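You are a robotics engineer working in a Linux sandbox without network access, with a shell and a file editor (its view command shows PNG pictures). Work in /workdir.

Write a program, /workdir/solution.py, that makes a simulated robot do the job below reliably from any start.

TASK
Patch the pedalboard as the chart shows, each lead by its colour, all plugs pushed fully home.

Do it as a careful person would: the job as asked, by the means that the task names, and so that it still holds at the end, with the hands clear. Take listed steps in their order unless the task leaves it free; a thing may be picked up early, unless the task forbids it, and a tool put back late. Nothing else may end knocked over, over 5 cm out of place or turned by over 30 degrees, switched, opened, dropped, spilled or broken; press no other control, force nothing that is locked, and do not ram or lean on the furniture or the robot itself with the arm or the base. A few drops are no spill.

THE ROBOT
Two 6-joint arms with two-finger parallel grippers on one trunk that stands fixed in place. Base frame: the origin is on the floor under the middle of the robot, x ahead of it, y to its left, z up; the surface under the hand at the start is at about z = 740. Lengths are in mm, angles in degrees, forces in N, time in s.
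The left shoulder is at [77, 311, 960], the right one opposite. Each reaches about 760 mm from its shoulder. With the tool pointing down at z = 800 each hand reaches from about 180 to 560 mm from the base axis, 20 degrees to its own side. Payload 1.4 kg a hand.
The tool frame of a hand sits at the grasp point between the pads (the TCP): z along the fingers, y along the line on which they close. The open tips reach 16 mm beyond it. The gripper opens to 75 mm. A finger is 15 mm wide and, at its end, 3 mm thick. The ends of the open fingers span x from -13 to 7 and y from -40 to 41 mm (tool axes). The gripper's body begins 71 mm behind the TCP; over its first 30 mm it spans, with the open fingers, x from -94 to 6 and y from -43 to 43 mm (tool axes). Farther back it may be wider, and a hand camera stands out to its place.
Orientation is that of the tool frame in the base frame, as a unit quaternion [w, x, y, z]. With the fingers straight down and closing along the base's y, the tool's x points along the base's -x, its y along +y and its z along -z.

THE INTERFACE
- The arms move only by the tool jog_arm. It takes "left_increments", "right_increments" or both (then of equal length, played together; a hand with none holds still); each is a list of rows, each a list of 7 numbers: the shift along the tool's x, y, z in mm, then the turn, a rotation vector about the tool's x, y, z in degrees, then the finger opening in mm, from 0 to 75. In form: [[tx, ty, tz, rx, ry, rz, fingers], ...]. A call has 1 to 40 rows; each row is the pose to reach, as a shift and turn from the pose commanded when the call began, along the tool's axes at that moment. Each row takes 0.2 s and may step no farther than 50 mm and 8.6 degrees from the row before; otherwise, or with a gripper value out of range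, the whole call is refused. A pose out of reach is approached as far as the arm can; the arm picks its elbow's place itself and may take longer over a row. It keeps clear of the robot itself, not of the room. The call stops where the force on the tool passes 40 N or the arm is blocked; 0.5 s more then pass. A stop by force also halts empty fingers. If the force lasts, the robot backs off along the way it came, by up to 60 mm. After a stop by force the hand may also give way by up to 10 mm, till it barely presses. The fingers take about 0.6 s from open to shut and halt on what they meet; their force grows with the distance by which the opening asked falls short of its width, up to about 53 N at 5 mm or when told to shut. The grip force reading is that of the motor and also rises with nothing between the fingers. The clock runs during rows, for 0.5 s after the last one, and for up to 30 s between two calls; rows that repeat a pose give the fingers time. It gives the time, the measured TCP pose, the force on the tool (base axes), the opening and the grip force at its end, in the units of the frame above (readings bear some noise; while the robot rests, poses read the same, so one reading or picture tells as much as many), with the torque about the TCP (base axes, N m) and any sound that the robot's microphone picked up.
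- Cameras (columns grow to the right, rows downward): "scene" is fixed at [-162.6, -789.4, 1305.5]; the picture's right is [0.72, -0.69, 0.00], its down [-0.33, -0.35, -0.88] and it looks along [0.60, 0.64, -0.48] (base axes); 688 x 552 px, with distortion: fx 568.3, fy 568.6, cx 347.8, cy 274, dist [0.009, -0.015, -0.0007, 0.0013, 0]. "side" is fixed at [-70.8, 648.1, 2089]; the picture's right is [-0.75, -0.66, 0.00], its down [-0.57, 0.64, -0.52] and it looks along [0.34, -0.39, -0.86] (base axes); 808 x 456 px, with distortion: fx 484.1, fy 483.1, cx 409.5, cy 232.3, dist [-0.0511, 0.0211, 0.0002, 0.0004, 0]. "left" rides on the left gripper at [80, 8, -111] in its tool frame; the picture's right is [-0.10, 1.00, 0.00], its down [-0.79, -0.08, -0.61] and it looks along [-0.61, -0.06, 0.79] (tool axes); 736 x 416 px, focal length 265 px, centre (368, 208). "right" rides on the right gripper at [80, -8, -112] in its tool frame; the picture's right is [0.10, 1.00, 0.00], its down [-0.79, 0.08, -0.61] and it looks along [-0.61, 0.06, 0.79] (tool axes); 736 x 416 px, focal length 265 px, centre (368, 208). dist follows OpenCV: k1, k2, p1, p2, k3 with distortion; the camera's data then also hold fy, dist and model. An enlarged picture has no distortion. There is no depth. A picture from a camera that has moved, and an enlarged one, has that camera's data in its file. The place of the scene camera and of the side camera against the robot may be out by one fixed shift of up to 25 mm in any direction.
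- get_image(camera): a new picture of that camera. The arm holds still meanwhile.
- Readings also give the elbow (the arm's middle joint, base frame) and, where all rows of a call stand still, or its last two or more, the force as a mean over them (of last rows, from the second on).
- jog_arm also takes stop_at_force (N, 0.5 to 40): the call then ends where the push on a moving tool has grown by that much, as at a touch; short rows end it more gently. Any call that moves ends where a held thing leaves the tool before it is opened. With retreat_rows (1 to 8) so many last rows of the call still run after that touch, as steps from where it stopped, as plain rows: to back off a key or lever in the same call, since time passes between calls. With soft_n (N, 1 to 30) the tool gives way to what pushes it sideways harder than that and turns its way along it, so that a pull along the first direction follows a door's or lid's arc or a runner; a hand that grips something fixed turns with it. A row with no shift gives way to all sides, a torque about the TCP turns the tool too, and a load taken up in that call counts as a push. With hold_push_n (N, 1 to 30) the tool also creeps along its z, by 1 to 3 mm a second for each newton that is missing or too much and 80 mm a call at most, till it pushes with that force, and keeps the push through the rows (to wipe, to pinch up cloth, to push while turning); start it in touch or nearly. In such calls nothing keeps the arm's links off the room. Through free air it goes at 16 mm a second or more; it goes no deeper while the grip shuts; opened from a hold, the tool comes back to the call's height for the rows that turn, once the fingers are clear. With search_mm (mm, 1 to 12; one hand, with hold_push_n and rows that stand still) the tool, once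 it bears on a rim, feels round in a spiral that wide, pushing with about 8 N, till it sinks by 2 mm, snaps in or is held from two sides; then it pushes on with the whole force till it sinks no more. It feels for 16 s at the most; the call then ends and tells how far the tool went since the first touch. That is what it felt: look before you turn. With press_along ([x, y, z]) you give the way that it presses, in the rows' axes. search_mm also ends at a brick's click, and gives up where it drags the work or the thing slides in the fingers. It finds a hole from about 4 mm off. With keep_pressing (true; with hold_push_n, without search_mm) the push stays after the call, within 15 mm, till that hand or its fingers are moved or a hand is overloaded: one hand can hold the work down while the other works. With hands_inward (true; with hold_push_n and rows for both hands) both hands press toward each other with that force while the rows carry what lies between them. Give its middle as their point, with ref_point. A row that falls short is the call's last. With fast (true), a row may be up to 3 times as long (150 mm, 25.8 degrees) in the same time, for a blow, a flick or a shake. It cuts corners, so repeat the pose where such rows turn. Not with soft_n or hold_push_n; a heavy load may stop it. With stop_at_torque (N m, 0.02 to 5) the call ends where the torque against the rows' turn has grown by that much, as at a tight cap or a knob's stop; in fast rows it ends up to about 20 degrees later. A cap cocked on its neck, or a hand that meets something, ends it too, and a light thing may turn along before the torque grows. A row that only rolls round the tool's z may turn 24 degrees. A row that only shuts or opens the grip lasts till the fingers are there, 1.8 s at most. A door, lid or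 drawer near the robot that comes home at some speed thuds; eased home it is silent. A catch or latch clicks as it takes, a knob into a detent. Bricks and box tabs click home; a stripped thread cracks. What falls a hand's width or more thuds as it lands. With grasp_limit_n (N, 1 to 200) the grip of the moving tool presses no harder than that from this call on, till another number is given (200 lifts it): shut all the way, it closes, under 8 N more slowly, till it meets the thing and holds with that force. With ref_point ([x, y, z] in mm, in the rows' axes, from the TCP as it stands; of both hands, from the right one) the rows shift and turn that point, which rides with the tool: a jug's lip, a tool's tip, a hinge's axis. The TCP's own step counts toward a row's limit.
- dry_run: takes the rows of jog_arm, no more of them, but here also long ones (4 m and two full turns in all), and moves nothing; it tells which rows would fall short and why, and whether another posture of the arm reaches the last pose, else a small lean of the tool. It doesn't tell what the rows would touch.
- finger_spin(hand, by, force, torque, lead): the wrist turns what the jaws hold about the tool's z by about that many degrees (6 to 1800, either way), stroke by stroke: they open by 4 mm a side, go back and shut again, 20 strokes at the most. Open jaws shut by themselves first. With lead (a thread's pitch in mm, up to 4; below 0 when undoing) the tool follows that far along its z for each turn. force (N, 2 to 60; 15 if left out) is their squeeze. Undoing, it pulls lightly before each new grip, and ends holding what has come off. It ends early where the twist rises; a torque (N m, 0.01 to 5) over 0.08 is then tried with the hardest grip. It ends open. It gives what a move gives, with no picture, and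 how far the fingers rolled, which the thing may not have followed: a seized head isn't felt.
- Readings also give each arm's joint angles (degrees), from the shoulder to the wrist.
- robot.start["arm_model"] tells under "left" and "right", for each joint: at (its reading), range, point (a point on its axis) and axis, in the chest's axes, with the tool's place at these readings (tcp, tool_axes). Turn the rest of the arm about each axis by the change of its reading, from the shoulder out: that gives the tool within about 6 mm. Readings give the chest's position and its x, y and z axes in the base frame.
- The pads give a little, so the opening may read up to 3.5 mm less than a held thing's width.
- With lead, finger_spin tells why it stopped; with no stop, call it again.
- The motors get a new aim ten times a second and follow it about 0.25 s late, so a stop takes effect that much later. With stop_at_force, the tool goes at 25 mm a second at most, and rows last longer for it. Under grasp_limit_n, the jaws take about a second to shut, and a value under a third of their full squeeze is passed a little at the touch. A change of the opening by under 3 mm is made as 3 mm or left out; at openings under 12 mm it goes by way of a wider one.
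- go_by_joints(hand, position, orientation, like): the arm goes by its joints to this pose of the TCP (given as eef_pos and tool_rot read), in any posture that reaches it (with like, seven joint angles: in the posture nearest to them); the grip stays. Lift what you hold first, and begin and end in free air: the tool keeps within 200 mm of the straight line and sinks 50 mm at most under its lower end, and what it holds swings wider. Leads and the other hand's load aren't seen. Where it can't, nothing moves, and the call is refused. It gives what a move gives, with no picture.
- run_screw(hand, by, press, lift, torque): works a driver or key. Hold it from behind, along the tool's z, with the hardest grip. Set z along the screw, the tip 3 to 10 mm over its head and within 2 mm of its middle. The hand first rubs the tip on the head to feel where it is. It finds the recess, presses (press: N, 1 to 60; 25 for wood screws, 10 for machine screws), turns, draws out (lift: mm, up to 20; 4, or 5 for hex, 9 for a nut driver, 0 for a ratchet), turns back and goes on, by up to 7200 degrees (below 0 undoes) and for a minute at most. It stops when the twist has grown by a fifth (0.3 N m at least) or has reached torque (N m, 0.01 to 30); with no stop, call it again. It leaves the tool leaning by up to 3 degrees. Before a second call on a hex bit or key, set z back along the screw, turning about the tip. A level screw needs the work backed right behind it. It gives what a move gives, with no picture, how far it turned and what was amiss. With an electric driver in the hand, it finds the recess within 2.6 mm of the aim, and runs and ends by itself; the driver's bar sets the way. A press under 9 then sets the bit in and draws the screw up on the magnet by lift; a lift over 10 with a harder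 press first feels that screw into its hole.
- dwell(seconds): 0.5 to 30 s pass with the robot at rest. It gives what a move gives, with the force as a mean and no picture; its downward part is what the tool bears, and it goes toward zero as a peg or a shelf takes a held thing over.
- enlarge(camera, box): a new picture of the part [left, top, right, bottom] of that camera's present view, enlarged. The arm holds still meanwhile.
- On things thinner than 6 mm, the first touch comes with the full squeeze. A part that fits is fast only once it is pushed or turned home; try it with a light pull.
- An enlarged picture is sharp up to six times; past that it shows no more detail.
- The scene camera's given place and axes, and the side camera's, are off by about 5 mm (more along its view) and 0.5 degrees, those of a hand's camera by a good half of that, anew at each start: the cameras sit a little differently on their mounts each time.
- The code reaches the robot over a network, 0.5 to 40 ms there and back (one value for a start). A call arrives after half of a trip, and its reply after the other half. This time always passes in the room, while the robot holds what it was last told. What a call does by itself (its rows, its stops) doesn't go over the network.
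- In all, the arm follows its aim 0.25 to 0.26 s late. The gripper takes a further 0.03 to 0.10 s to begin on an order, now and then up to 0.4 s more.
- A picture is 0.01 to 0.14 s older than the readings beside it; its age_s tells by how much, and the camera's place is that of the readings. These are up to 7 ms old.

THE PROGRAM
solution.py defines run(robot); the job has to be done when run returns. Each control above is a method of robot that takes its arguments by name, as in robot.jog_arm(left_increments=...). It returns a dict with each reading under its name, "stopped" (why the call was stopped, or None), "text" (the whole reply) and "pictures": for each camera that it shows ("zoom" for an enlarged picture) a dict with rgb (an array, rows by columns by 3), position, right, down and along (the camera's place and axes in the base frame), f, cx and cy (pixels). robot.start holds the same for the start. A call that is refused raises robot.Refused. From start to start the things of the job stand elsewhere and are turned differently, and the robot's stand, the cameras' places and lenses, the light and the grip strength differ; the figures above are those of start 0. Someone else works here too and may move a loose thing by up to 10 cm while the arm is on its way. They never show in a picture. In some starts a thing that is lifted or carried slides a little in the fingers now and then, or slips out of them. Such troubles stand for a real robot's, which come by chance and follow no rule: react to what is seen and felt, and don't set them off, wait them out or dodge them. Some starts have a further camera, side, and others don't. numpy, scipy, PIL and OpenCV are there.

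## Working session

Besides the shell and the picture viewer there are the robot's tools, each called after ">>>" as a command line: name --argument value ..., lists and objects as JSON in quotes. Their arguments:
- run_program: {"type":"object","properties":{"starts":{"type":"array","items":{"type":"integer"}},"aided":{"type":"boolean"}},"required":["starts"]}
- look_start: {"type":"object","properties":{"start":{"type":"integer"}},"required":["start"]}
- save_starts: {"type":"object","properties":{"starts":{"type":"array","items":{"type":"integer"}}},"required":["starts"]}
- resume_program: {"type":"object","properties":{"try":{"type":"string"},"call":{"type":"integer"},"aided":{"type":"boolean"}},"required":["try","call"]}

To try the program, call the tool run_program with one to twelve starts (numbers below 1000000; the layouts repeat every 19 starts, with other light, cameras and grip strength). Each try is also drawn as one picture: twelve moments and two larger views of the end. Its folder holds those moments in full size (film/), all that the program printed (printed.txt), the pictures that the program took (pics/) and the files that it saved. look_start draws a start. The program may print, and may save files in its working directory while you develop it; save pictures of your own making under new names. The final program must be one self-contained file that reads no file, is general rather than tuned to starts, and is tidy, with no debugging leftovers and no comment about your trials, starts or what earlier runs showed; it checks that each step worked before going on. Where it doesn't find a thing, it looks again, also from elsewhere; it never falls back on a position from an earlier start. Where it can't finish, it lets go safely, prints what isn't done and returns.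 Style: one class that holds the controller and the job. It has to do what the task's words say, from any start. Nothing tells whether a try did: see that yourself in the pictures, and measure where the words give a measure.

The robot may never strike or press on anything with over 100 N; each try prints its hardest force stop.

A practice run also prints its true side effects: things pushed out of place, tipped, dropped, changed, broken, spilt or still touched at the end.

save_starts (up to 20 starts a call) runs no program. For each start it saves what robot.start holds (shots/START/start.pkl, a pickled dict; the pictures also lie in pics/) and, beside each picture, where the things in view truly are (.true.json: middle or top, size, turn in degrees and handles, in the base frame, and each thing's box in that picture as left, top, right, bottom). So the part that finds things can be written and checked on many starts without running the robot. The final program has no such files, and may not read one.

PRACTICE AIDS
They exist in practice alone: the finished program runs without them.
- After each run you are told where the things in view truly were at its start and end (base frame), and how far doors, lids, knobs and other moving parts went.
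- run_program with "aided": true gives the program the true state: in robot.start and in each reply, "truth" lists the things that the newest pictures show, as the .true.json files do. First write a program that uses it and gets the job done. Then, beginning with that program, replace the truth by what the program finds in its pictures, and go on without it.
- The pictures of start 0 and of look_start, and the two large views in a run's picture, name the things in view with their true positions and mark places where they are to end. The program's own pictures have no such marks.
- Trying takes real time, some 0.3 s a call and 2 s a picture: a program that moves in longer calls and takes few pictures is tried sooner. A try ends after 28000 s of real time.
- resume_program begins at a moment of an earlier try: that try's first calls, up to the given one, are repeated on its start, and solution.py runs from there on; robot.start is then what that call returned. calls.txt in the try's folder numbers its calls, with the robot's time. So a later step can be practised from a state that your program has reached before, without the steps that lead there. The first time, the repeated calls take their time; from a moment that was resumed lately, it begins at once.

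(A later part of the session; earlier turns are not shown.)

```bash
cd /workdir; sed -n 420,720p src/f_job.py
```

```text
        return origin.place, origin.way

    # ------------------------------------------------------------ the jacks

    def before_jack(self, held, jack, gap, rise=0.0):
        """The tool's pose with the pin's tip that far in front of a jack."""
        return self.pose_holding(held, self.from_board(JACKS[jack] + [-gap - TIP, 0, rise]), self.inward())

    def plan_plugging(self, plugs, jacks):
        """The best arm, plug, lean and jack for plugging in at once, or None."""
        options = []
        for plug, arm, lean in product(plugs, self.arms.values(), (24, 18, 30, 37, 14)):
            if not self.can_grasp(arm, plug, 1, lean):
                continue
            place, axes = self.grasp_pose(plug, 1, lean)
            held = Record(place=(plug.place - place) @ axes, way=plug.way @ axes, sense=1)
            others = [other.place for other in plugs if other is not plug]
            for jack in jacks:
                poses = [self.before_jack(held, jack, gap, rise) for gap, rise in ((20, 55), (12, 0), (-DEPTH - 12, 0))]
                if any(self.joints_for(arm, *pose, 2.5) is None for pose in poses):
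                    continue
                cost = (self.grasp_cost(arm, plug, 1, lean) + abs(lean - 25) / 8 + 3 * (lean < 16)
                        + max(np.linalg.norm((poses[1][0] - arm.points[0])[:2]), 400) / 60)
                cost += 4 * (SIDE[arm.hand] * JACKS[jack, 1] < -75)
                if others:
                    curl = np.sign(np.cross(plug.way, others[0] - plug.place)[2])
                    cost += 6 * (curl * (JACKS[sum(jacks) - jack, 1] - JACKS[jack, 1]) < 0)
                    cost -= np.linalg.norm(others[0] - self.from_board(JACKS[jack])) / 40
                options.append((cost, arm, plug, lean, jack))
        return min(options, key=lambda option: option[0])[1:] if options else None

    def tip_offset(self, arm, jack):
        """Where the pin's tip is, from the mouth of a jack, in the board's axes."""
        plug = self.held_plug(arm)
        return self.on_board(plug.place + TIP * plug.way) - JACKS[jack]

    def bring(self, arm, jack):
        """Carries the held plug to a point above and before its jack, and finds the board from there."""
        here = self.held_plug(arm)
        poses = [self.nearest_holding(arm, np.r_[here.place[:2], TABLE + 95], here.way), self.before_jack(arm.held, jack, 20, 55)]
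        return poses[0] is not None and self.carry(arm, poses) and self.resight_board(arm)

    def aim(self, arm, jack):
        """Brings the pin's tip to the mouth of a jack, looking at both on the way."""
        for gap, tolerance in ((12, 1.5), (4, 0.8), (4, 0.5), (4, 0.5)):
            tip, goal = arm.held.place + TIP * arm.held.way, self.before_jack(arm.held, jack, gap)
            if abs(self.tip_offset(arm, jack)[0] + gap) > 5 and not self.carry(arm, [goal], 10):
                return False
            self.settle(arm, *goal, tolerance, self.inward(), tip)
            if not (self.holds(arm) and self.resight_board(arm)):
                return False
            view = self.look_at(arm, (self.held_plug(arm).place + self.from_board(JACKS[jack])) / 2, 110)
            if not self.check_hold(arm, view):
                return False
            self.sight_board(arm, view)
            offset = self.tip_offset(arm, jack)
            self.trace("aim", gap=gap, off=offset, way=self.held_plug(arm).way @ self.board_frame()[1])
            if gap < 5 and np.linalg.norm(offset[1:]) < 0.9:
                break
        return True

    def push(self, arm, newtons):
        """Presses the held plug lightly along the jacks, wherever it has got to."""
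        order = self.pressing(arm, arm.held.place, newtons * self.inward(), 1.5 * self.inward() * np.sign(newtons))
        return self.sweep((arm, self.shaken(arm, order, 1.2, 0.7)))

    def insert(self, arm, jack):
        """Slides the aimed plug in as far as the jack's catch; tells whether it is well inside."""
        for depth in (-1, 2, 6):
            goal = self.joints_for(arm, *self.before_jack(arm.held, jack, -depth), -2.0)
            if goal is None or not self.follow(arm, [goal], 8):
                return False
            self.trace("enter", off=self.tip_offset(arm, jack), jack=jack)
            if self.tip_offset(arm, jack)[0] < depth - 3.5:
                break
        for newtons in (3, 5, 7, 8, 9, 10, 11, 11):
            self.push(arm, newtons)
            depth = self.tip_offset(arm, jack)[0] - FLEX * newtons
            self.trace("push", n=newtons, depth=depth, off=self.tip_offset(arm, jack))
            if not 3 < depth < DEPTH - CATCH - 3.5:
                break
        self.push(arm, 0)
        return self.tip_offset(arm, jack)[0] > 7 and np.linalg.norm(self.tip_offset(arm, jack)[1:]) < 5

    def plug_in(self, arm, jack):
        """Takes the held plug to a jack and pushes it in, or else puts it back."""
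        colour = arm.held.colour
        self.lying[colour][:] = 0
        self.last_seen[colour] = [self.from_board([-170, JACKS[sum(self.chart[colour]) - jack, 1] * 2 - JACKS[jack, 1], 0]),
                                  arm.held.origin.place]
        there = self.bring(arm, jack)
        for _ in range(4):
            if not (there and self.aim(arm, jack)):
                break
            if self.insert(arm, jack):
                self.plugged[jack] = CATCH
                return self.drive_home(arm, jack)
            self.carry(arm, [self.before_jack(arm.held, jack, 10)], 6)
        self.set_down(arm, arm.held.origin.place, arm.held.origin.way)
        if not there:
            self.find_board(arm)

    def inspect(self, arm, jack):
        """Looks at a jack from where the hand is, and notes how far its plug stands out; tells whether it saw the plug."""
        view = self.look_at(arm, self.from_board(JACKS[jack] - [20, 0, 0]), 110)
        hidden = self.own_fingers(arm, view, 0.5)
        view = self.sight_board(arm, view) or self.in_board(arm, view)
        fit = max((fit_plug(view, plug_in_jack(jack, self.colour_for(jack), gap), [4, 1, 0.5, 2, 2], hidden=hidden)
                   for gap in (0, 4, 8, 11, 14, 18, 22)), key=lambda fit: fit.share)
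        self.trace("inspect", jack=jack, gap=JACKS[jack, 0] - COLLAR - fit.place[0], share=fit.share, place=fit.place - JACKS[jack], way=fit.way, view=view, plug=fit)
        if fit.share > 0.35:
            self.plugged[jack] = JACKS[jack, 0] - COLLAR - fit.place[0]
        return fit.share > 0.35

    def check_jacks(self, jacks):
        """Looks at the jacks of one pedal from above, and from other sides for a plug that it misses."""
        y, missed = JACKS[jacks, 1].mean(), list(jacks)
        for x, aside, yaw, lean in ((-105, 0, 0, 12), (-90, 35, -20, 25), (-90, -35, 20, 25)):
            place = self.from_board([x, y + aside, 118])
            arm = self.take_turn(self.nearer_arm(place).hand)
            self.grip(arm, 75)
            if self.travel(arm, place, tool_axes(self.state[-1] + yaw, lean)) and self.resight_board(arm):
                missed = [jack for jack in missed if not self.inspect(arm, jack)]
            if not missed:
                return
        for jack in missed:
            self.plugged.pop(jack, None)

    # ------------------------------------------------------------ pushing home

    def can_press(self, arm, pose, point, force):
        """Whether the arm reaches a pose from above, and its joints have the room to press with a force there."""
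        q = self.joints_for(arm, *pose, 1)
        if q is None or self.joints_for(arm, pose[0] + 45 * UP, pose[1], 1) is None:
            return False
        order = q + yield_of(arm, q, point, force)
        place, axes = forward(arm, order)
        return min(*(order - arm.limits[:, 0]), *(arm.limits[:, 1] - order), order[2] - 15, off_stand(place + axes @ arm.eye) / 4) > 3

    def other_arm(self, arm):
        return next(other for other in self.arms.values() if other is not arm)

    def plan_holding(self, arm, jack):
        """A pose with the shut fingertips on a bare part of a pedal beside a jack, and the force to hold it with; or None."""
        options = [(SIDE[arm.hand] * (y - JACKS[jack, 1]) / 10 - newtons + lean / 100, y, newtons, lean)
                   for y, newtons, lean in product(BARE_SPOTS, (24, 18, 13), (0, 10, 20, 30, 38))
                   if 95 < SIDE[arm.hand] * (y - JACKS[jack, 1]) < 245]
        for _, y, newtons, lean in sorted(options):
            spot = self.from_board([8, y, BOXES[0][1][2]])
            axes, force = tool_axes(self.bearing(arm, spot), lean), -newtons * (UP + 0.4 * self.inward())
            if self.can_press(arm, (spot - axes @ FINGERTIPS, axes), FINGERTIPS, force):
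                return Record(place=spot - axes @ FINGERTIPS, axes=axes, force=force, y=y, lean=lean)
        return None

    def hold_board(self, arm, jack):
        """Sets the fingertips on a pedal; returns the force with which they can keep the board from sliding, or None."""
        hold = self.plan_holding(arm, jack)
        if hold is None or not self.travel(arm, hold.place + 45 * UP, hold.axes):
            return None
        self.grip(arm, 0)
        self.sight_board(arm, self.look(arm))
        hold = self.plan_holding(arm, jack) or hold
        self.trace("holding", y=hold.y, lean=hold.lean, force=hold.force)
        if not self.pass_through(arm, [(hold.place + rise * UP, hold.axes) for rise in (22, 1)], 7):
            return None
        return hold.force if self.sweep((arm, self.shaken(arm, self.pressing(arm, FINGERTIPS, -5 * UP, -2 * UP), 1.0)), pace=15) else None

    def drive_home(self, arm, jack):
        """Pushes the held plug past the jack's catch while the other hand holds the board, lets go and looks."""
        helper, home = self.other_arm(arm), self.before_jack(arm.held, jack, -DEPTH)
        if self.hand_fits(arm, *home, 2 * RADIUS) and self.can_press(arm, home, arm.held.place, 24 * self.inward()):
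            force = self.hold_board(helper, jack)
            if force is not None:
                self.shove(arm, helper, jack, force)
                self.sweep((helper, self.shaken(helper, helper.q, 1.0)))
                self.move(helper, self.pose(helper)[0] + 45 * UP, pace=12)
        self.release(arm, 27)
        self.doubt_board(3)
        if not (self.resight_board(arm) and self.inspect(arm, jack)):
            self.check_jacks([jack])

    def shove(self, arm, helper, jack, hold):
        """Gives ever firmer pushes, eased off each time, until the plug snaps in or the board gives way."""
        way = self.inward()
        self.push(arm, 8)
        for newtons in (20, 22, 24, 26, 28):
            light, firm = (self.pressing(arm, arm.held.place, force * way, way) for force in (8, newtons))
            rest, down, back = (self.pressing(helper, FINGERTIPS, force) for force in (-6 * UP, hold * UP, hold))
            push = self.shaken(arm, firm, 1.0)
            ran = self.sweep((arm, [light] + push + [light]), (helper, [down] + [back] * len(push) + [rest]))
            self.trace("shove", n=newtons, heard=self.heard, off=self.tip_offset(arm, jack), jack=jack, helper=self.on_board(self.pose(helper)[0]))
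            if not ran or "snap" in self.heard or self.tip_offset(arm, jack)[0] - 8 * FLEX > DEPTH + 3:
                break
        self.push(arm, 0)

    def pushing_pose(self, arm, jack):
        """A pose in which the arm can take hold of the plug in a jack and push hard, or None."""
        place = self.from_board(plug_in_jack(jack, None, self.plugged[jack] + 3).place)
        for lean in (40, 34, 46, 28, 22):
            axes = tool_axes(self.state[-1], lean)
            if all(self.can_press(arm, (place + step * self.inward() - axes @ [0, 0, 8], axes), np.array([0, 0, 8]), 25 * self.inward())
                   for step in (0, self.plugged[jack])):
                return place - axes @ [0, 0, 8], axes
        return None

    def push_home(self, jack):
        """Takes hold again of a plug that is not home, and pushes it."""
        self.setbacks[jack] += 1
        arms = [arm for arm in self.arms.values() if self.pushing_pose(arm, jack) and self.plan_holding(self.other_arm(arm), jack)]
        if not arms:
            return
        arm = self.take_turn(max(arms, key=lambda arm: SIDE[arm.hand] * JACKS[jack, 1]).hand)
        self.grip(arm, 27)
        for rise, tolerance in ((45, 9), (16, 1.2), (0, 0.8)):
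            pose = self.pushing_pose(arm, jack)
            if pose is None or not (self.travel if rise > 20 else self.move)(arm, pose[0] + rise * UP, pose[1]):
                return
            self.settle(arm, pose[0] + rise * UP, pose[1], tolerance, self.inward())
            if rise and not self.resight_board(arm) or rise > 20 and self.inspect(arm, jack) and self.plugged[jack] < HOME:
                return
        self.grip(arm, 0)
        place, axes = self.pose(arm)
        barrel = self.from_board(plug_in_jack(jack, None, self.plugged[jack]).place)
        arm.held = Record(colour=self.colour_for(jack), place=(barrel - place) @ axes * [1, 0, 1], way=self.inward() @ axes, sense=1)
        if self.holds(arm):
            self.drive_home(arm, jack)
        else:
            self.release(arm, 27)
            self.check_jacks([jack])

    # ------------------------------------------------------------ the job

    def patch(self, colour, waiting):
        """Plugs in both ends of a lead; a waiting lead that lies on top of it goes first."""
        for _ in range(14):
            proud = [jack for jack in self.chart[colour] if self.plugged.get(jack, 0) > HOME and self.setbacks[jack] < 2]
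            if proud:
                self.push_home(proud[0])
                continue
            jacks = [jack for jack in self.chart[colour] if jack not in self.plugged]
            if not jacks:
                return
            plugs, over = self.locate(colour, len(jacks))
            first = [other for other in waiting if other in over]
            if first:
                waiting.remove(first[0])
                self.patch(first[0], waiting)
                continue
            plan = self.plan_plugging(plugs, jacks)
            if plan:
                arm, plug, lean, jack = plan
                self.trace("plan", hand=arm.hand, colour=colour, lean=lean, jack=jack)
                if self.pick(arm, plug, 1, lean):
                    self.plug_in(arm, jack)
            elif not self.restage(plugs, jacks):
                return

    def undone(self):
        return [jack for jack in range(len(JACKS)) if self.plugged.get(jack, DEPTH) > HOME]

    def work(self):
        """Does the job; returns what is left undone."""
        if not any(self.find_board(self.take_turn(hand)) for hand in HANDS):
            return ["the pedalboard was not found"]
        for hand in HANDS:
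            self.calibrate(self.take_turn(hand))
        if not any(self.read_chart(self.take_turn(hand)) for hand in HANDS[::-1]):
            return ["the chart could not be read"]
        for _ in range(3):
            waiting = sorted(self.chart, key=lambda colour: -np.ptp(JACKS[list(self.chart[colour]), 1]))
            while waiting:
                self.patch(waiting.pop(0), waiting)
            for jack in range(0, len(JACKS), 2):
                self.check_jacks([jack, jack + 1])
            if not self.undone():
                break
            for jack in self.undone():
                self.setbacks[jack] = 0
        return [f"the {self.colour_for(jack)} plug is not {'home in' if jack in self.plugged else 'in'} {JACK_NAMES[jack]}"
                for jack in self.undone()]

    def run(self):
        missing = self.work()
        for arm in self.arms.values():
            self.park(arm)
        print("Not done: " + "; ".join(missing) + "." if missing else "All four leads are patched and their plugs are home.")

    def trace(self, tag, **data):
        pass
```

```bash
cd /workdir; cat src/a_geom.py src/c_plug.py src/c_read.py
```

```text
"""Patches a pedalboard as its chart shows, with two soft arms that are guided by their hand cameras."""
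from collections import Counter
from itertools import product
from types import SimpleNamespace as Record

import cv2
import numpy as np
from scipy.optimize import least_squares
from scipy.spatial.transform import Rotation

HANDS = ("left", "right")
SIDE = {"left": 1, "right": -1}
JOINTS = [0, 1, 3, 4, 5, 6]  # the entries of a joint reading that move
UP = np.array([0.0, 0.0, 1.0])
TABLE = 740.0


# ---------------------------------------------------------------- geometry

def unit(v):
    return v / (np.linalg.norm(v, axis=-1, keepdims=True) + 1e-12)


def turn(vector):
    """Rotation matrix of a rotation vector in degrees."""
    return cv2.Rodrigues(np.radians(np.asarray(vector, float)))[0]


def turn_of(matrix):
    return np.degrees(Rotation.from_matrix(matrix).as_rotvec())


def wrap(angle):
    return (angle + 180.0) % 360.0 - 180.0


def heading(v):
    return np.degrees(np.arctan2(v[1], v[0]))


def toward(yaw):
    return np.array([np.cos(np.radians(yaw)), np.sin(np.radians(yaw)), 0.0])


def tool_axes(yaw, lean, bank=0.0):
    """A tool that points down, leans its fingers toward yaw, and has its camera behind them."""
    return turn([0, 0, yaw]) @ turn([bank, 0, 0]) @ turn([0, -lean, 0]) @ np.diag([-1.0, 1.0, -1.0])


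def yaw_of(axes):
    return heading(axes[:, 1]) - 90


def slope_of(way):
    return np.degrees(np.arcsin(np.clip(way[2], -1, 1)))


def forward(arm, q, jacobian=False):
    """Place and axes of the tool at joint angles q; on request also their change per degree."""
    axes, shift, lines, points = np.eye(3), np.zeros(3), [], []
    for axis, point, angle in zip(arm.axes, arm.points, q - arm.zero):
        lines.append(axes @ axis)
        points.append(axes @ point + shift)
        step = turn(axis * angle)
        shift = shift + axes @ (point - step @ point)
        axes = axes @ step
    place, axes = axes @ arm.tcp + shift, axes @ arm.tool
    if not jacobian:
        return place, axes
    lines = np.array(lines)
    return place, axes, np.vstack([np.radians(np.cross(lines, place - np.array(points))).T, lines.T])


def inverse(arm, place, axes, margin=0.0):
    """Joint angles, elbow up, that put the tool there and keep a margin to the limits; or None."""
    wrist = place - axes @ arm.wrist - arm.points[0]
    swing = heading(wrist) * arm.axes[0, 2]
    weight = np.array([1, 1, 1, 3, 3, 3.0])
    q = np.array([swing, 25, 90, 50, 90, 0.0])
    q[5] = np.clip(np.sign(arm.axes[5, 2]) * wrap(heading(axes[:, 1]) - 90 - heading(wrist)), -110, 110)
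    for _ in range(25):
        now, now_axes, jac = forward(arm, q, True)
        miss = np.r_[place - now, turn_of(axes @ now_axes.T)]
        if np.abs(miss).max() < 0.01:
            room = np.minimum(q - arm.limits[:, 0], arm.limits[:, 1] - q)
            return q if room.min() >= margin and q[2] >= 25 + margin else None
        jac = jac * weight[:, None]
        step = np.linalg.solve(jac.T @ jac + 0.01 * np.eye(6), jac.T @ (miss * weight))
        q = np.clip(q + step * min(1.0, 25 / np.abs(step).max()), arm.limits[:, 0], arm.limits[:, 1])
    return None


# ---------------------------------------------------------------- cameras

def project(view, points):
    local = (points - view.place) @ view.axes
    return view.f * local[..., :2] / np.maximum(local[..., 2:], 1.0) + view.centre


def rays(view, pixels):
    flat = (np.asarray(pixels, float) - view.centre) / view.f
    return np.concatenate([flat, np.ones(flat.shape[:-1] + (1,))], -1) @ view.axes.T


def on_level(view, pixels, z):
    """Where the rays through these pixels meet the level plane z."""
    ray = rays(view, pixels)
    return view.place + ray * (z - view.place[2]) / np.minimum(ray[..., 2:], -1e-3)


def placed(view, place, axes):
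    return Record(**{**vars(view), "place": place, "axes": axes})


def nudged(view, step, pivot):
    spin = turn(step[:3])
    return placed(view, pivot + spin @ (view.place - pivot) + step[3:6], spin @ view.axes)


def sample(image, pixels):
    grid = pixels.reshape(len(pixels), -1, 2).astype(np.float32)
    found = cv2.remap(image, grid, None, cv2.INTER_LINEAR, borderMode=cv2.BORDER_REPLICATE)
    return found.reshape(pixels.shape[:-1] + image.shape[2:])


def inside(view, pixels, border=3):
    height, width = view.rgb.shape[:2]
    return ((pixels > border) & (pixels < [width - 1 - border, height - 1 - border])).all(-1)



# ---------------------------------------------------------------- the plugs
# A plug is the middle of its coloured barrel (place) and the way its pin points (way).

BOOT, REAR, FRONT, COLLAR, TIP = -24.0, -14.1, 12.8, 17.8, 46.4  # along its axis
RADIUS, FILLET, BOOT_RADIUS = 7.07, 2.0, 4.34
DEPTH = TIP - COLLAR
CATCH, HOME = 11.0, 3.0  # how far a plug stands out at the jack's catch, and at the most when it counts as home
TINTS = {"red": (1, -0.8, -0.2), "yellow": (0.2, 0.8, -1), "green": (-0.6, 1, -0.4), "blue": (-0.5, -0.5, 1)}


def ramp(values, low, high):
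    return np.clip((values - low) / (high - low), 0, 1)


def colour_maps(view):
    """For each lead's colour, and for black, how much each pixel is of it (0 to 1)."""
    hue, sat, val = hsv_of(view.rgb, 0.6)
    wood = hue[(hue > 20) & (hue < 37) & (sat > 0.38) & (sat < 0.7)]
    wood = np.median(wood) if len(wood) > 500 else 30
    vivid, pale = ramp(sat, 0.2, 0.34) * ramp(sat * val, 0.1, 0.18), ramp(sat, 0.08, 0.16) * ramp(val, 0.5, 0.65)
    tests = {"red": (ramp(np.abs(wrap(hue - 1)), 12, 7), vivid),
             "yellow": (ramp(hue - wood, 7, 12) * ramp(hue, 70, 62), ramp(sat, 0.3, 0.44) * ramp(sat * val, 0.24, 0.38)),
             "green": (ramp(np.abs(hue - 134), 32, 22), vivid),
             "blue": (ramp(np.abs(hue - 220), 22, 14), vivid)}
    maps, highlight = {"black": ramp(val, 0.45, 0.22)}, np.ones((2 * int(view.f / 36) + 1,) * 2, np.uint8)
    for colour, (match, strong) in tests.items():
        maps[colour] = match * np.maximum(strong, pale * cv2.morphologyEx(match * strong, cv2.MORPH_CLOSE, highlight))
    return maps


def moved(plug, step):
    """A plug shifted by step[:3], with its pin swung and raised by step[3:] degrees."""
    side = unit(np.cross(plug.up, plug.way))
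    way = unit(plug.way + np.radians(step[3] * side + step[4] * np.cross(plug.way, side)))
    return Record(**{**vars(plug), "place": plug.place + step[:3], "way": way})


def plug_outline(eye, plug, behind, sides):
    """Points on the rim of the barrel's colour as seen from eye: place, tangent and outward direction."""
    sight = eye - plug.place
    near = sight - plug.way * (sight @ plug.way)
    lift = RADIUS / max(np.linalg.norm(near), 1.5 * RADIUS)
    near = unit(near)
    side = np.cross(plug.way, near)

    def ring(*degrees):
        angles = np.radians(np.hstack(degrees))[:, None]
        return np.cos(angles) * near + np.sin(angles) * side

    front = ring(np.linspace(-62, 62, 16))
    rear = ring(np.linspace(105, 138, 6), np.linspace(222, 255, 6)) if behind else front
    grazing = sight - (REAR + FILLET) * plug.way - (RADIUS - FILLET) * rear
    slant = np.clip(np.arctan2(np.abs((rear * grazing).sum(1)), np.abs(grazing @ plug.way)), 0, 1.4)[:, None]
    normal = np.cos(slant) * rear - np.sin(slant) * plug.way
    parts = [(FRONT * plug.way + (RADIUS - (0.05 if behind else 0.5)) * front, np.cross(plug.way, front), plug.way),
             ((REAR + FILLET) * plug.way + (RADIUS - FILLET) * rear + FILLET * normal, np.cross(plug.way, rear), normal)]
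    if behind:
        boot = ring(np.linspace(-70, 70, 14))
        parts.append((REAR * plug.way + BOOT_RADIUS * boot, np.cross(plug.way, boot), -boot))
    for sign in (-1, 1) if sides else ():
        out = lift * near + sign * np.sqrt(1 - lift ** 2) * side
        parts.append((np.linspace(REAR + 3, FRONT - 1.5, 14)[:, None] * plug.way + RADIUS * out, plug.way, out))
    points, tangents, outward = (np.vstack(column) for column in zip(*(np.broadcast_arrays(*part) for part in parts)))
    return points + plug.place, tangents, outward


def fit_plug(view, plug, spread, start=(0, 0, 0, 0, 0), hidden=None, sides=True):
    """Fits a plug to its barrel's edges; spread is the prior, and start the first guess, of the step for moved().

    The result also tells the share of edge points that agree.
    """
    scale = view.f / np.linalg.norm(plug.place - view.place)
    behind = unit(view.place - plug.place) @ plug.way < -0.35
    prior, step = np.diag(1 / np.asarray(spread, float) ** 2), np.array(start, float)

    def outline(x):
        return plug_outline(view.place, moved(plug, x), behind, sides)

    for reach in (2.8, 2.0, 1.2, 0.6, 0.4):
        reach = max(2.0, reach * scale)
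        points, tangents, outward = outline(step)
        at = project(view, points)
        seen = np.flatnonzero(inside(view, at) & (True if hidden is None else sample(hidden, at[None])[0] == 0))
        tints = np.tile(unit(np.array(TINTS[plug.colour], float)), (len(seen), 1))
        found, pixels, normals = find_edges(view, points[seen], tangents[seen], outward[seen], tints, reach, 4.0)
        if len(found) < 12:
            return Record(**{**vars(plug), "share": 0.0})
        step, _, miss = robust_step(lambda x: ((project(view, outline(x)[0][seen[found]]) - pixels) * normals).sum(1),
                                    step, prior, max(0.35, reach / 6), 3)
    return Record(**{**vars(moved(plug, step)), "share": (np.abs(miss) < max(0.7, 0.2 * scale)).sum() / len(points)})


# Where to probe a plug: along, aside, toward the eye, and the weights of the lead's colour and of black there.
PROBES = np.array([(s, t, np.sqrt(49 - t * t), 0.04, 0) for s in (-10.5, -5, 0, 5, 10.5) for t in (-5, 0, 5)]
                  + [(s, t, 0, -0.04, 0) for s in (-9, 0, 9) for t in (-10, 10)]
                  + [(15.8, t, 6, -0.06, 0) for t in (-3, 0, 3)] + [(s, 0, 3, -0.04, -0.02) for s in (27, 33, 39)]
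                  + [(-15.5, t, 0, -0.02, 0) for t in (-8.5, 8.5)]
                  + [(s, 0, 3, -0.03, 0.07) for s in (-18.5, -21)] + [(s, 0, 1, 0.08, 0) for s in (-28, -32)])


def best_plug(view, maps, colour, place, ways):
    """The best-matching plug that lies near a place along one of these ways."""
    ways = ways[:, None, None]
    sight = view.place - place
    near = unit(sight - ways * (ways @ sight)[..., None])
    shifts = np.array([(s, t) for s in (-7, -3.5, 0, 3.5, 7) for t in (-1.5, 0, 1.5)])[None, :, None]
    places = place + shifts[..., :1] * ways + shifts[..., 1:] * np.cross(ways, near)
    at = project(view, places + PROBES[:, :1] * ways + PROBES[:, 1:2] * np.cross(ways, near) + PROBES[:, 2:3] * near)
    score = sample(maps[colour], at) @ PROBES[:, 3] + sample(maps["black"], at) @ PROBES[:, 4]
    score -= 0.1 * (~inside(view, at[..., np.abs(PROBES[:, 0]) < 25, :], 0)).sum(-1)
    way, shift = np.unravel_index(score.argmax(), score.shape)
    return Record(colour=colour, place=places[way, shift, 0], way=ways[way, 0, 0], up=UP, score=score.max())


def find_plugs(view, maps, colour, level=TABLE + RADIUS, slopes=(0,)):
    """The plugs of a colour in a view, if they lie near that level; the clearest first."""
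    mask = cv2.morphologyEx((maps[colour] > 0.5).astype(np.uint8), cv2.MORPH_CLOSE, np.ones((3, 3), np.uint8))
    depth = cv2.distanceTransform(mask, cv2.DIST_L2, 5)
    peaks = np.argwhere((depth >= 2) & (depth >= cv2.dilate(depth, np.ones((5, 5), np.uint8))))[:, ::-1]
    thick = depth[peaks[:, 1], peaks[:, 0]]
    places = on_level(view, peaks, level)
    thick = thick * ((places - view.place) @ view.axes[:, 2]) / view.f
    ways = np.array([unit(toward(yaw) + UP * np.tan(np.radians(slope))) for yaw in range(0, 360, 8) for slope in slopes])
    plugs, tried = [], []
    likely = np.flatnonzero((thick > 4.2) & (thick < 13) & (np.linalg.norm(places - view.place, axis=1) < 520))
    for n in likely[np.argsort(np.abs(thick[likely] - 8))]:
        if len(tried) < 30 and all(np.linalg.norm(places[n] - other) > 5 for other in tried):
            tried.append(places[n])
            plugs.append(best_plug(view, maps, colour, places[n], ways))
    plugs.sort(key=lambda plug: -plug.score)
    return [plug for n, plug in enumerate(plugs)
            if plug.score > 0.58 and all(np.linalg.norm(plug.place - other.place) > 13.5 for other in plugs[:n])]


def lies_under(lead, other):
    """Whether one lead passes under another: it is then seen in more pieces where they meet."""
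    masks = [(colour > 0.4).astype(np.uint8) for colour in (lead, other)]
    pieces = []
    for mine, theirs in (masks, masks[::-1]):
        _, labels, stats, _ = cv2.connectedComponentsWithStats(mine)
        touching = np.unique(labels[(mine & cv2.dilate(theirs, np.ones((7, 7), np.uint8))) > 0])
        pieces.append((stats[touching, cv2.CC_STAT_AREA] > 12).sum())
    return pieces[0] > pieces[1]


def plug_in_jack(jack, colour, gap=0.0):
    """A plug that stands out of a jack by gap more than when home, in the board's frame."""
    return Record(colour=colour, place=JACKS[jack] - [COLLAR + gap, 0, 0], way=np.array([1.0, 0, 0]), up=UP)


def cover_plug(mask, view, plug, length=TIP):
    """Marks what a plug hides in a view."""
    side = unit(np.cross(plug.way, view.place - plug.place))
    rim = [plug.place + along * plug.way + radius * out for out in (side, -side, np.cross(side, plug.way), np.cross(plug.way, side))
           for along, radius in ((BOOT, 5), (REAR, 9), (COLLAR, 9), (length, 4.5))]
    cv2.fillConvexPoly(mask, cv2.convexHull(np.round(project(view, np.array(rim))).astype(np.int32)), 1)


# ---------------------------------------------------------------- the chart

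def patches(mask):
    """The outlines, areas and middles of the largest connected parts of a mask, the largest first."""
    mask = cv2.morphologyEx(mask.astype(np.uint8), cv2.MORPH_CLOSE, np.ones((3, 3), np.uint8))
    outlines = cv2.findContours(mask, cv2.RETR_CCOMP, cv2.CHAIN_APPROX_NONE)[0]
    parts = [Record(outline=outline, area=-cv2.contourArea(outline, True), middle=outline[:, 0].mean(0)) for outline in outlines]
    return sorted((part for part in parts if part.area > 3), key=lambda part: -part.area)[:12]


def pedal_rows(view):
    """What may be the chart's row of pedals: its outline, and the pixels from its first pedal to its last."""
    pedals, rows = pedal_masks(view.rgb), []
    for first, third, last in product(*map(patches, (colour_maps(view)["black"] > 0.5, pedals[2], pedals[3]))):
        span = last.middle - first.middle
        if (np.linalg.norm(first.middle + 0.7 * span - third.middle) < 0.1 * np.linalg.norm(span)
                and all(0.015 < icon.area / (span @ span) < 0.2 for icon in (first, third, last))):
            rows.append(Record(outline=cv2.convexHull(np.vstack([icon.outline for icon in (first, third, last)])),
                               middle=first.middle + 0.47 * span, span=span))
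    return rows


def wiring(view):
    """The two jacks of each colour, told by the lines that run into the chart's row of pedals; or None."""
    maps = colour_maps(view)
    for row in pedal_rows(view):
        strip = cv2.fillConvexPoly(np.zeros(view.rgb.shape[:2], np.uint8), row.outline, 1)
        strip = cv2.dilate(strip, np.ones((5, 5), np.uint8))
        ends = sorted((end.middle @ row.span / (row.span @ row.span), colour)
                      for colour in TINTS for end in patches(maps[colour] * strip > 0.5)[:2])
        steps = np.diff([along for along, _ in ends])
        if len(ends) == len(JACKS) and 0.07 < steps.min() and steps.max() < 0.29:
            return {colour: tuple(jack for jack, end in enumerate(ends) if end[1] == colour) for colour in TINTS}
    return None
```

```bash
cd /workdir; cat src/b_board.py dev/dbg.py dev/build.sh dev/lg.sh tmp/full.py
```

```text
# ---------------------------------------------------------------- edges

def find_edges(view, points, tangents, outward, tints, reach, floor=5.0):
    """Searches across each model edge point for the step where its tint falls off outward.

    Returns the indices of the points that were found, their pixels and the search directions.
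    """
    if len(points) == 0:
        return np.zeros(0, int), np.zeros((0, 2)), np.zeros((0, 2))
    at = project(view, points)
    along = unit(project(view, points + 0.2 * tangents) - at)
    across = np.c_[-along[:, 1], along[:, 0]]
    across *= np.sign(((project(view, points + 0.2 * outward) - at) * across).sum(1))[:, None]
    steps = np.arange(-reach - 1.5, reach + 1.51, 0.5)
    line = at[:, None] + across[:, None] * steps[None, :, None]
    profile = sum(sample(view.rgb, line + along[:, None] * side) for side in (-1, 0, 1)) / 3
    profile = (profile * tints[:, None]).sum(2)
    fall = profile[:, :-2] - profile[:, 2:]
    fall = (fall[:, :-2] + fall[:, 1:-1] + fall[:, 2:]) / 3
    peak = (fall[:, 1:-1] * (1 - 0.5 * (steps[3:-3] / reach) ** 2)).argmax(1) + 1
    before, best, after = (fall[np.arange(len(at)), peak + k] for k in (-1, 0, 1))
    offset = steps[peak + 2] + 0.25 * (before - after) / np.minimum(before - 2 * best + after, -1e-6)
    found = np.flatnonzero((best > floor) & (best >= before) & (best >= after))
    return found, (at + across * offset[:, None])[found], across[found]


def robust_step(residual, start, prior, scale, rounds=4):
    """Minimises outlier-proof pixel residuals plus a Gaussian prior about zero.

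    Returns the solution, its information matrix and the residuals.
    """
    x = np.array(start, float)
    for _ in range(rounds):
        miss = residual(x)
        jac = np.array([(residual(x + step) - miss) / 0.01 for step in 0.01 * np.eye(len(x))]).T
        weight = 1 / (1 + (miss / scale) ** 2) / (3 * scale) ** 2
        information = (jac * weight[:, None]).T @ jac + prior
        x = x - np.linalg.solve(information, jac.T @ (weight * miss) + prior @ x)
    return x, information, residual(x)


# ---------------------------------------------------------------- the pedalboard
# Its frame: x into the jacks, y to the left, z up from the table.

PEDALS = ("junction", "tuner", "reverb", "boost")
JACK_NAMES = ("junction guitar", "junction amp", "tuner in", "tuner out",
              "reverb in", "reverb out", "boost in", "boost out")
JACKS = np.array([[-54.3, y + side, 47.0] for y in (150, 50, -50, -150) for side in (20, -20)])
BOXES = [(np.array([-54, y - 39, 29.0]), np.array([54, y + 39, 75.1]), 4.0) for y in (150, 50, -50, -150)]
BOXES += [(np.array([-56, -215, 12.5]), np.array([56, 215, 29.3]), 3.5),
          (np.array([-100, -240, 0.0]), np.array([70, 240, 9.0]), 0.0)]
BARE_SPOTS = [y + side for y in (150, 50, -50, -150) for side in (20, -20)]  # y of places between knobs and switch
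PLATE, WORK_BOARD, WOOD, HOLE, DISPLAY, NUT = range(4, 10)
SHADES = np.array([[25, 25, 28], [225, 225, 225], [20, 150, 155], [230, 120, 20], [20, 20, 22],
                   [160, 162, 160], [150, 105, 65], [15, 15, 15], [30, 30, 30], [130, 125, 115]], float)


def cast(origin, directions):
    """For each ray, the box of the board that it meets first (or WOOD) and how far along."""
    hits = []
    directions = np.where(np.abs(directions) < 1e-9, 1e-9, directions)
    for low, high, radius in BOXES:
        a, b = (low + 0.3 * radius - origin) / directions, (high - 0.3 * radius - origin) / directions
        near, far = np.minimum(a, b).max(1), np.maximum(a, b).min(1)
        hits.append(np.where((near < far) & (near > 0), near, np.inf))
    hits = np.array(hits + [np.full(len(directions), 1e6)])
    return hits.argmin(0), hits.min(0)


def board_outline(eye):
    """Points on the board's edges as seen from eye: place, tangent, outward direction and part."""
    rows, axes = [], np.eye(3)

    def add(points, tangent, outward, part):
        rows.append(np.hstack(np.broadcast_arrays(points, tangent, outward) + (np.full((len(points), 1), part),)))

    for part, (low, high, radius) in enumerate(BOXES):
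        for a, b, c in ((0, 1, 2), (1, 2, 0), (2, 0, 1)):
            count = ((12, 10, 5), (12, 40, 0), (16, 44, 0))[max(0, part - 3)][a]
            for sb, sc in ((-1, -1), (-1, 1), (1, -1), (1, 1)) if count else ():
                points = np.zeros((count, 3))
                points[:, a] = np.linspace(low[a] + radius + 3, high[a] - radius - 3, count)
                points[:, b] = high[b] - radius if sb > 0 else low[b] + radius
                points[:, c] = high[c] - radius if sc > 0 else low[c] + radius
                out = unit(np.cross(axes[a], points[0] - eye))
                out *= np.sign(out[b] * sb + out[c] * sc)
                if part == WORK_BOARD and points[0, 2] > 0:
                    add(points, axes[a], axes[b] * sb if b != 2 else axes[c] * sc, part)
                elif part != WORK_BOARD and min(out[b] * sb, out[c] * sc) > 0.02:
                    add(points + radius * out, axes[a], out, part)
    angles = np.arange(12) * np.pi / 6
    ring = np.c_[0 * angles, np.cos(angles), np.sin(angles)]
    for jack in JACKS if eye[0] < -90 else ():
        add(jack + 3.3 * ring, np.cross(ring, axes[0]), ring, HOLE)
    for side, x in ((-1, -42.7), (1, -14.1)):
        y = 50 + 25.8 * side
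        add(np.linspace([-40, y, 75.4], [-17, y, 75.4], 6), axes[0], side * axes[1], DISPLAY)
        add(np.linspace([x, 27, 75.4], [x, 73, 75.4], 8), axes[1], side * axes[0], DISPLAY)
    rows = np.vstack(rows)
    return rows[:, :3], rows[:, 3:6], rows[:, 6:9], rows[:, 9].astype(int)


def board_edges(view, reach, hidden):
    """Matches the visible outline of the board; returns points, pixels, normals and the number sought."""
    points, tangents, outward, parts = board_outline(view.place)
    at, sight = project(view, points), points - view.place
    distance = np.linalg.norm(sight, axis=1)
    seen = inside(view, at) & (sight @ view.axes[:, 2] > 30) & (sample(hidden, at[None])[0] == 0)
    seen &= (1 - cast(view.place, sight)[1]) * distance < np.where(parts <= PLATE, 6, 1)
    aside = unit(np.cross(sight, tangents))
    aside *= (np.sign((aside * outward).sum(1)) * np.maximum(1.5, 2.5 * distance / view.f))[:, None]
    beyond, within = cast(view.place, sight + aside)[0], cast(view.place, sight - aside)[0]
    seen &= ((parts > WOOD) | (within == parts)) & ((parts > PLATE) | (beyond != parts))
    beyond = np.select([parts == HOLE, parts == DISPLAY, parts == WORK_BOARD], [NUT, 1, WOOD], beyond)
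    tints = SHADES[parts] - SHADES[beyond]
    seen &= np.linalg.norm(tints, axis=1) > 75
    tints = unit(tints)
    tints[parts == WORK_BOARD] = [-0.55, 0, 0.83]
    found, pixels, normals = find_edges(view, points[seen], tangents[seen], outward[seen], tints[seen], reach)
    return points[seen][found], pixels, normals, int(seen.sum())


def hsv_of(rgb, blur=0.8):
    smooth = cv2.GaussianBlur(rgb.astype(np.float32), (0, 0), blur) / 255
    return cv2.split(cv2.cvtColor(smooth, cv2.COLOR_RGB2HSV))


def pedal_masks(rgb):
    """Pixels in the colours of the four pedals, in their order."""
    hue, sat, val = hsv_of(rgb)
    return (val < 0.24, (sat < 0.2) & (val > 0.6), (hue > 160) & (hue < 195) & (sat > 0.47) & (val > 0.22),
            (hue > 12) & (hue < 38) & (sat > 0.72) & (val > 0.35))


def guess_board(view, hidden):
    """The x, y and yaw at which the pedals' tops best cover their colours, and how well (0 to 1)."""
    poses = np.stack(np.meshgrid(np.arange(320, 640, 10), np.arange(-260, 261, 10), np.arange(-40, 41, 5)), -1).reshape(-1, 3)
    cos, sin = np.cos(np.radians(poses[:, 2:])), np.sin(np.radians(poses[:, 2:]))
    score = 0
    for (low, high, _), mask in zip(BOXES, pedal_masks(view.rgb)):
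        top = [(x, y, high[2], 1) for x in (-48, 0, 46) for y in (low[1] + 6, high[1] - 6)]
        x, y, z, weight = np.array(top + [(-54, low[1] + 39, z, 1) for z in (36, 52)]
                                   + [(-58, low[1] + 39, 18, -1), (70, low[1] + 39, high[2], -1)]).T
        at = project(view, np.stack(np.broadcast_arrays(poses[:, :1] + x * cos - y * sin, poses[:, 1:2] + x * sin + y * cos,
                                                        z + TABLE), -1))
        votes = cv2.blur(np.where(hidden > 0, 0, mask).astype(np.float32), (3, 3))
        score = score + (sample(votes, at) * inside(view, at)) @ weight * (0.3 if low[1] > 100 else 1)
    return poses[score.argmax()], score.max() / 26.4


def board_shift(view, hidden, span):
    """The turn of the camera, within span pixels, that lays the model's pedals on their colours."""
    height, width = view.rgb.shape[:2]
    grid = np.stack(np.meshgrid(np.arange(0, width, 2), np.arange(0, height, 2)), -1)
    parts = cast(view.place, rays(view, grid.reshape(-1, 2)))[0].reshape(grid.shape[:2])
    if not (parts < PLATE).any():
        return np.zeros(3)
    score = 0
    for part, mask in enumerate(pedal_masks(view.rgb)):
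        votes = np.where(hidden > 0, 0, mask - 0.3)[::2, ::2].astype(np.float32)
        shape = (parts == part) | ((parts == PLATE) & (part == 0))
        score = score + cv2.matchTemplate(np.pad(votes, span // 2), shape.astype(np.float32), cv2.TM_CCORR) \
            * (0.4 if part == 0 else 1)
    shift = (np.array(np.unravel_index(score.argmax(), score.shape))[::-1] - span // 2) * 2
    middle = grid[parts < PLATE].mean(0)
    return np.degrees(np.cross(unit(rays(view, middle + shift)), unit(rays(view, middle))))


def fit_board(view, pivot, covariance, hidden):
    """Corrects a view (in the board's frame) whose error about pivot has that covariance.

    Returns the correction, its covariance, and how many edge points agree of how many sought.
    """
    prior = np.linalg.inv(covariance)
    distance = np.linalg.norm(pivot - view.place)
    doubt = view.f * np.sqrt(np.trace(covariance[3:, 3:])) / distance + 100 * np.radians(
        np.sqrt(np.trace(covariance[:3, :3])))
    step, information, agree, sought = np.zeros(6), prior, 0, 0
    if doubt > 9:
        spin = board_shift(view, hidden, 2 * int(min(2 * doubt, 90) / 2))
        step = np.r_[spin, view.place - pivot - turn(spin) @ (view.place - pivot)]
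    for reach in (12, 9, 6, 4, 2.5, 2.5)[0 if doubt > 9 else 2:]:
        points, pixels, normals, sought = board_edges(nudged(view, step, pivot), reach, hidden)
        if len(points) < 12:
            return step, covariance, 0, sought
        step, information, miss = robust_step(
            lambda x: ((project(nudged(view, x, pivot), points) - pixels) * normals).sum(1),
            step, prior, max(0.45, reach / 6))
        agree = int((np.abs(miss) < max(0.9, 0.35 * view.f / distance)).sum())
    return step, np.linalg.inv(information), agree, sought

import pickle, time, glob, os
class Debug(Patcher):
    def __init__(s,robot):
        s.tr=[]; s.moves=[]; s.out=open('log.txt','w'); s.truth=robot.start.get('truth'); s.calls=0
        super().__init__(s.proxy(robot))
    def say(s,*a):
        with np.printoptions(precision=2,suppress=True,linewidth=220): print(f'[{s.calls}]',*a,file=s.out,flush=True)
    def trace(s,tag,**d):
        d2={k:(Record(**{a:b for a,b in vars(v).items() if a!='rgb'}) if isinstance(v,Record) else v) for k,v in d.items()}
        s.tr.append(dict(tag=tag,call=s.calls,t=s.reading['t'],truth=s.truth,state=s.state.copy(),arms={h:dict(q=a.q.copy(),order=a.order.copy(),play=a.play.copy(),friction=a.friction.copy(),eye=a.eye.copy(),gaze=a.gaze.copy(),w=s.width(a),pose=s.pose(a)) for h,a in s.arms.items()},**d2))
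        with np.printoptions(precision=2,suppress=True,linewidth=220):
            s.say(tag,' '.join(f'{k}={round(float(v),2) if isinstance(v,(float,np.floating)) else v}' for k,v in d.items() if not isinstance(v,Record) and not k.startswith('_')))
        if tag in ('inspect','aim'): s.say('   TRUE',s.true_gap(d.get('jack',getattr(s,'jack',0))))
    def plug_in(s,arm,jack): s.jack=jack; s.snap('plug_in',hand=arm.hand,jack=jack); return super().plug_in(arm,jack)
    def true_gap(s,jack):
        T=s.truth or []
        b=[t for t in T if t['name']=='pedalboard']
        if not b: return None
        b=b[0]; R=turn([0,0,b['yaw']+90]); out=[]
        for t in T:
            if 'patch plug' in t['name']:
                l=(np.array(t['centre'])-[b['centre'][0],b['centre'][1],740])@R-JACKS[jack]
                if np.linalg.norm(l)<70 and abs(l[1])<15: out.append((l.round(1),t.get('tilt'),t.get('yaw')))
        return b['centre'],b['yaw'],out
    def look(s,arm,*a,**k):
        v=super().look(arm,*a,**k); s.trace('look',hand=arm.hand,view=v); return v
    def send(s,*tracks):
        ok=super().send(*tracks)
        for arm,orders in tracks:
            s.moves.append(dict(hand=arm.hand,call=s.calls,order=np.array(orders[-1]),q=arm.q.copy(),F=s.force(arm),M=np.array(s.reading[arm.hand+'_torque']),ok=ok,t=s.reading['t'],pose=s.pose(arm),w=s.width(arm),text=s.reading['text']))
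        odd=[l for l in s.reading['text'].split('\n') if not l.startswith(('left_','right_','chest','t:','left joints','right joints','stops so','stopped in'))]
        if odd: s.say('NOTE',odd)
        return ok
    def push_home(s,jack): s.jack=jack; s.snap('push_home',jack=jack); return super().push_home(jack)
    def locate(s,colour,count): s.snap('locate',colour=colour); return super().locate(colour,count)
    def snap(s,tag='',**extra):
        d={k:v for k,v in vars(s).items() if k not in ('robot','out','tr','moves')}
        def strip(o):
            if isinstance(o,Record):
                if hasattr(o,'view'): o.view=None
                for v in vars(o).values(): strip(v)
        for a in s.arms.values(): strip(a)
        d['reading']={k:v for k,v in d['reading'].items() if k!='pictures'}
        d['extra']=extra
        pickle.dump(d,open(f'snap_{s.calls}.pkl','wb')); s.say('SNAP',tag,{k:v for k,v in extra.items() if not isinstance(v,Record)})
    @classmethod
    def resume(cls,robot,run,call):
        s=cls.__new__(cls); vars(s).update(pickle.load(open(f'/workdir/runs/{run}/snap_{call}.pkl','rb')))
        s.tr=[]; s.moves=[]; s.out=open('log.txt','w'); s.robot=s.proxy(robot); return s
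    def proxy(s,robot):
        class Proxy:
            start=robot.start; Refused=robot.Refused
            def __getattr__(p,name):
                def f(**k):
                    s.calls+=1; r=getattr(robot,name)(**k)
                    if r.get('truth') is not None: s.truth=r['truth']
                    return r
                return f
        return Proxy()
    def save(s): pickle.dump(s.moves,open('moves.pkl','wb')); s.save2()
    def save2(s): pickle.dump(s.tr,open('trace.pkl','wb'))
#!/bin/bash
# build.sh [experiment file]
cd /workdir
cat src/*.py > dev/sol.py
if [ -n "$1" ]; then cat dev/sol.py dev/dbg.py "$1" > solution.py; else cp dev/sol.py solution.py; fi
python3 -m py_compile solution.py
#!/bin/bash
# lg.sh run [pattern]
grep -v '\] look' /workdir/runs/$1/log.txt | grep -E "${2:-.}" | cut -c1-${3:-230}
def run(robot):
    d=Debug(robot)
    try: d.run()
    finally: d.save()
```

```bash
cd /workdir; dev/build.sh tmp/full.py
```

```text
(no output)
```

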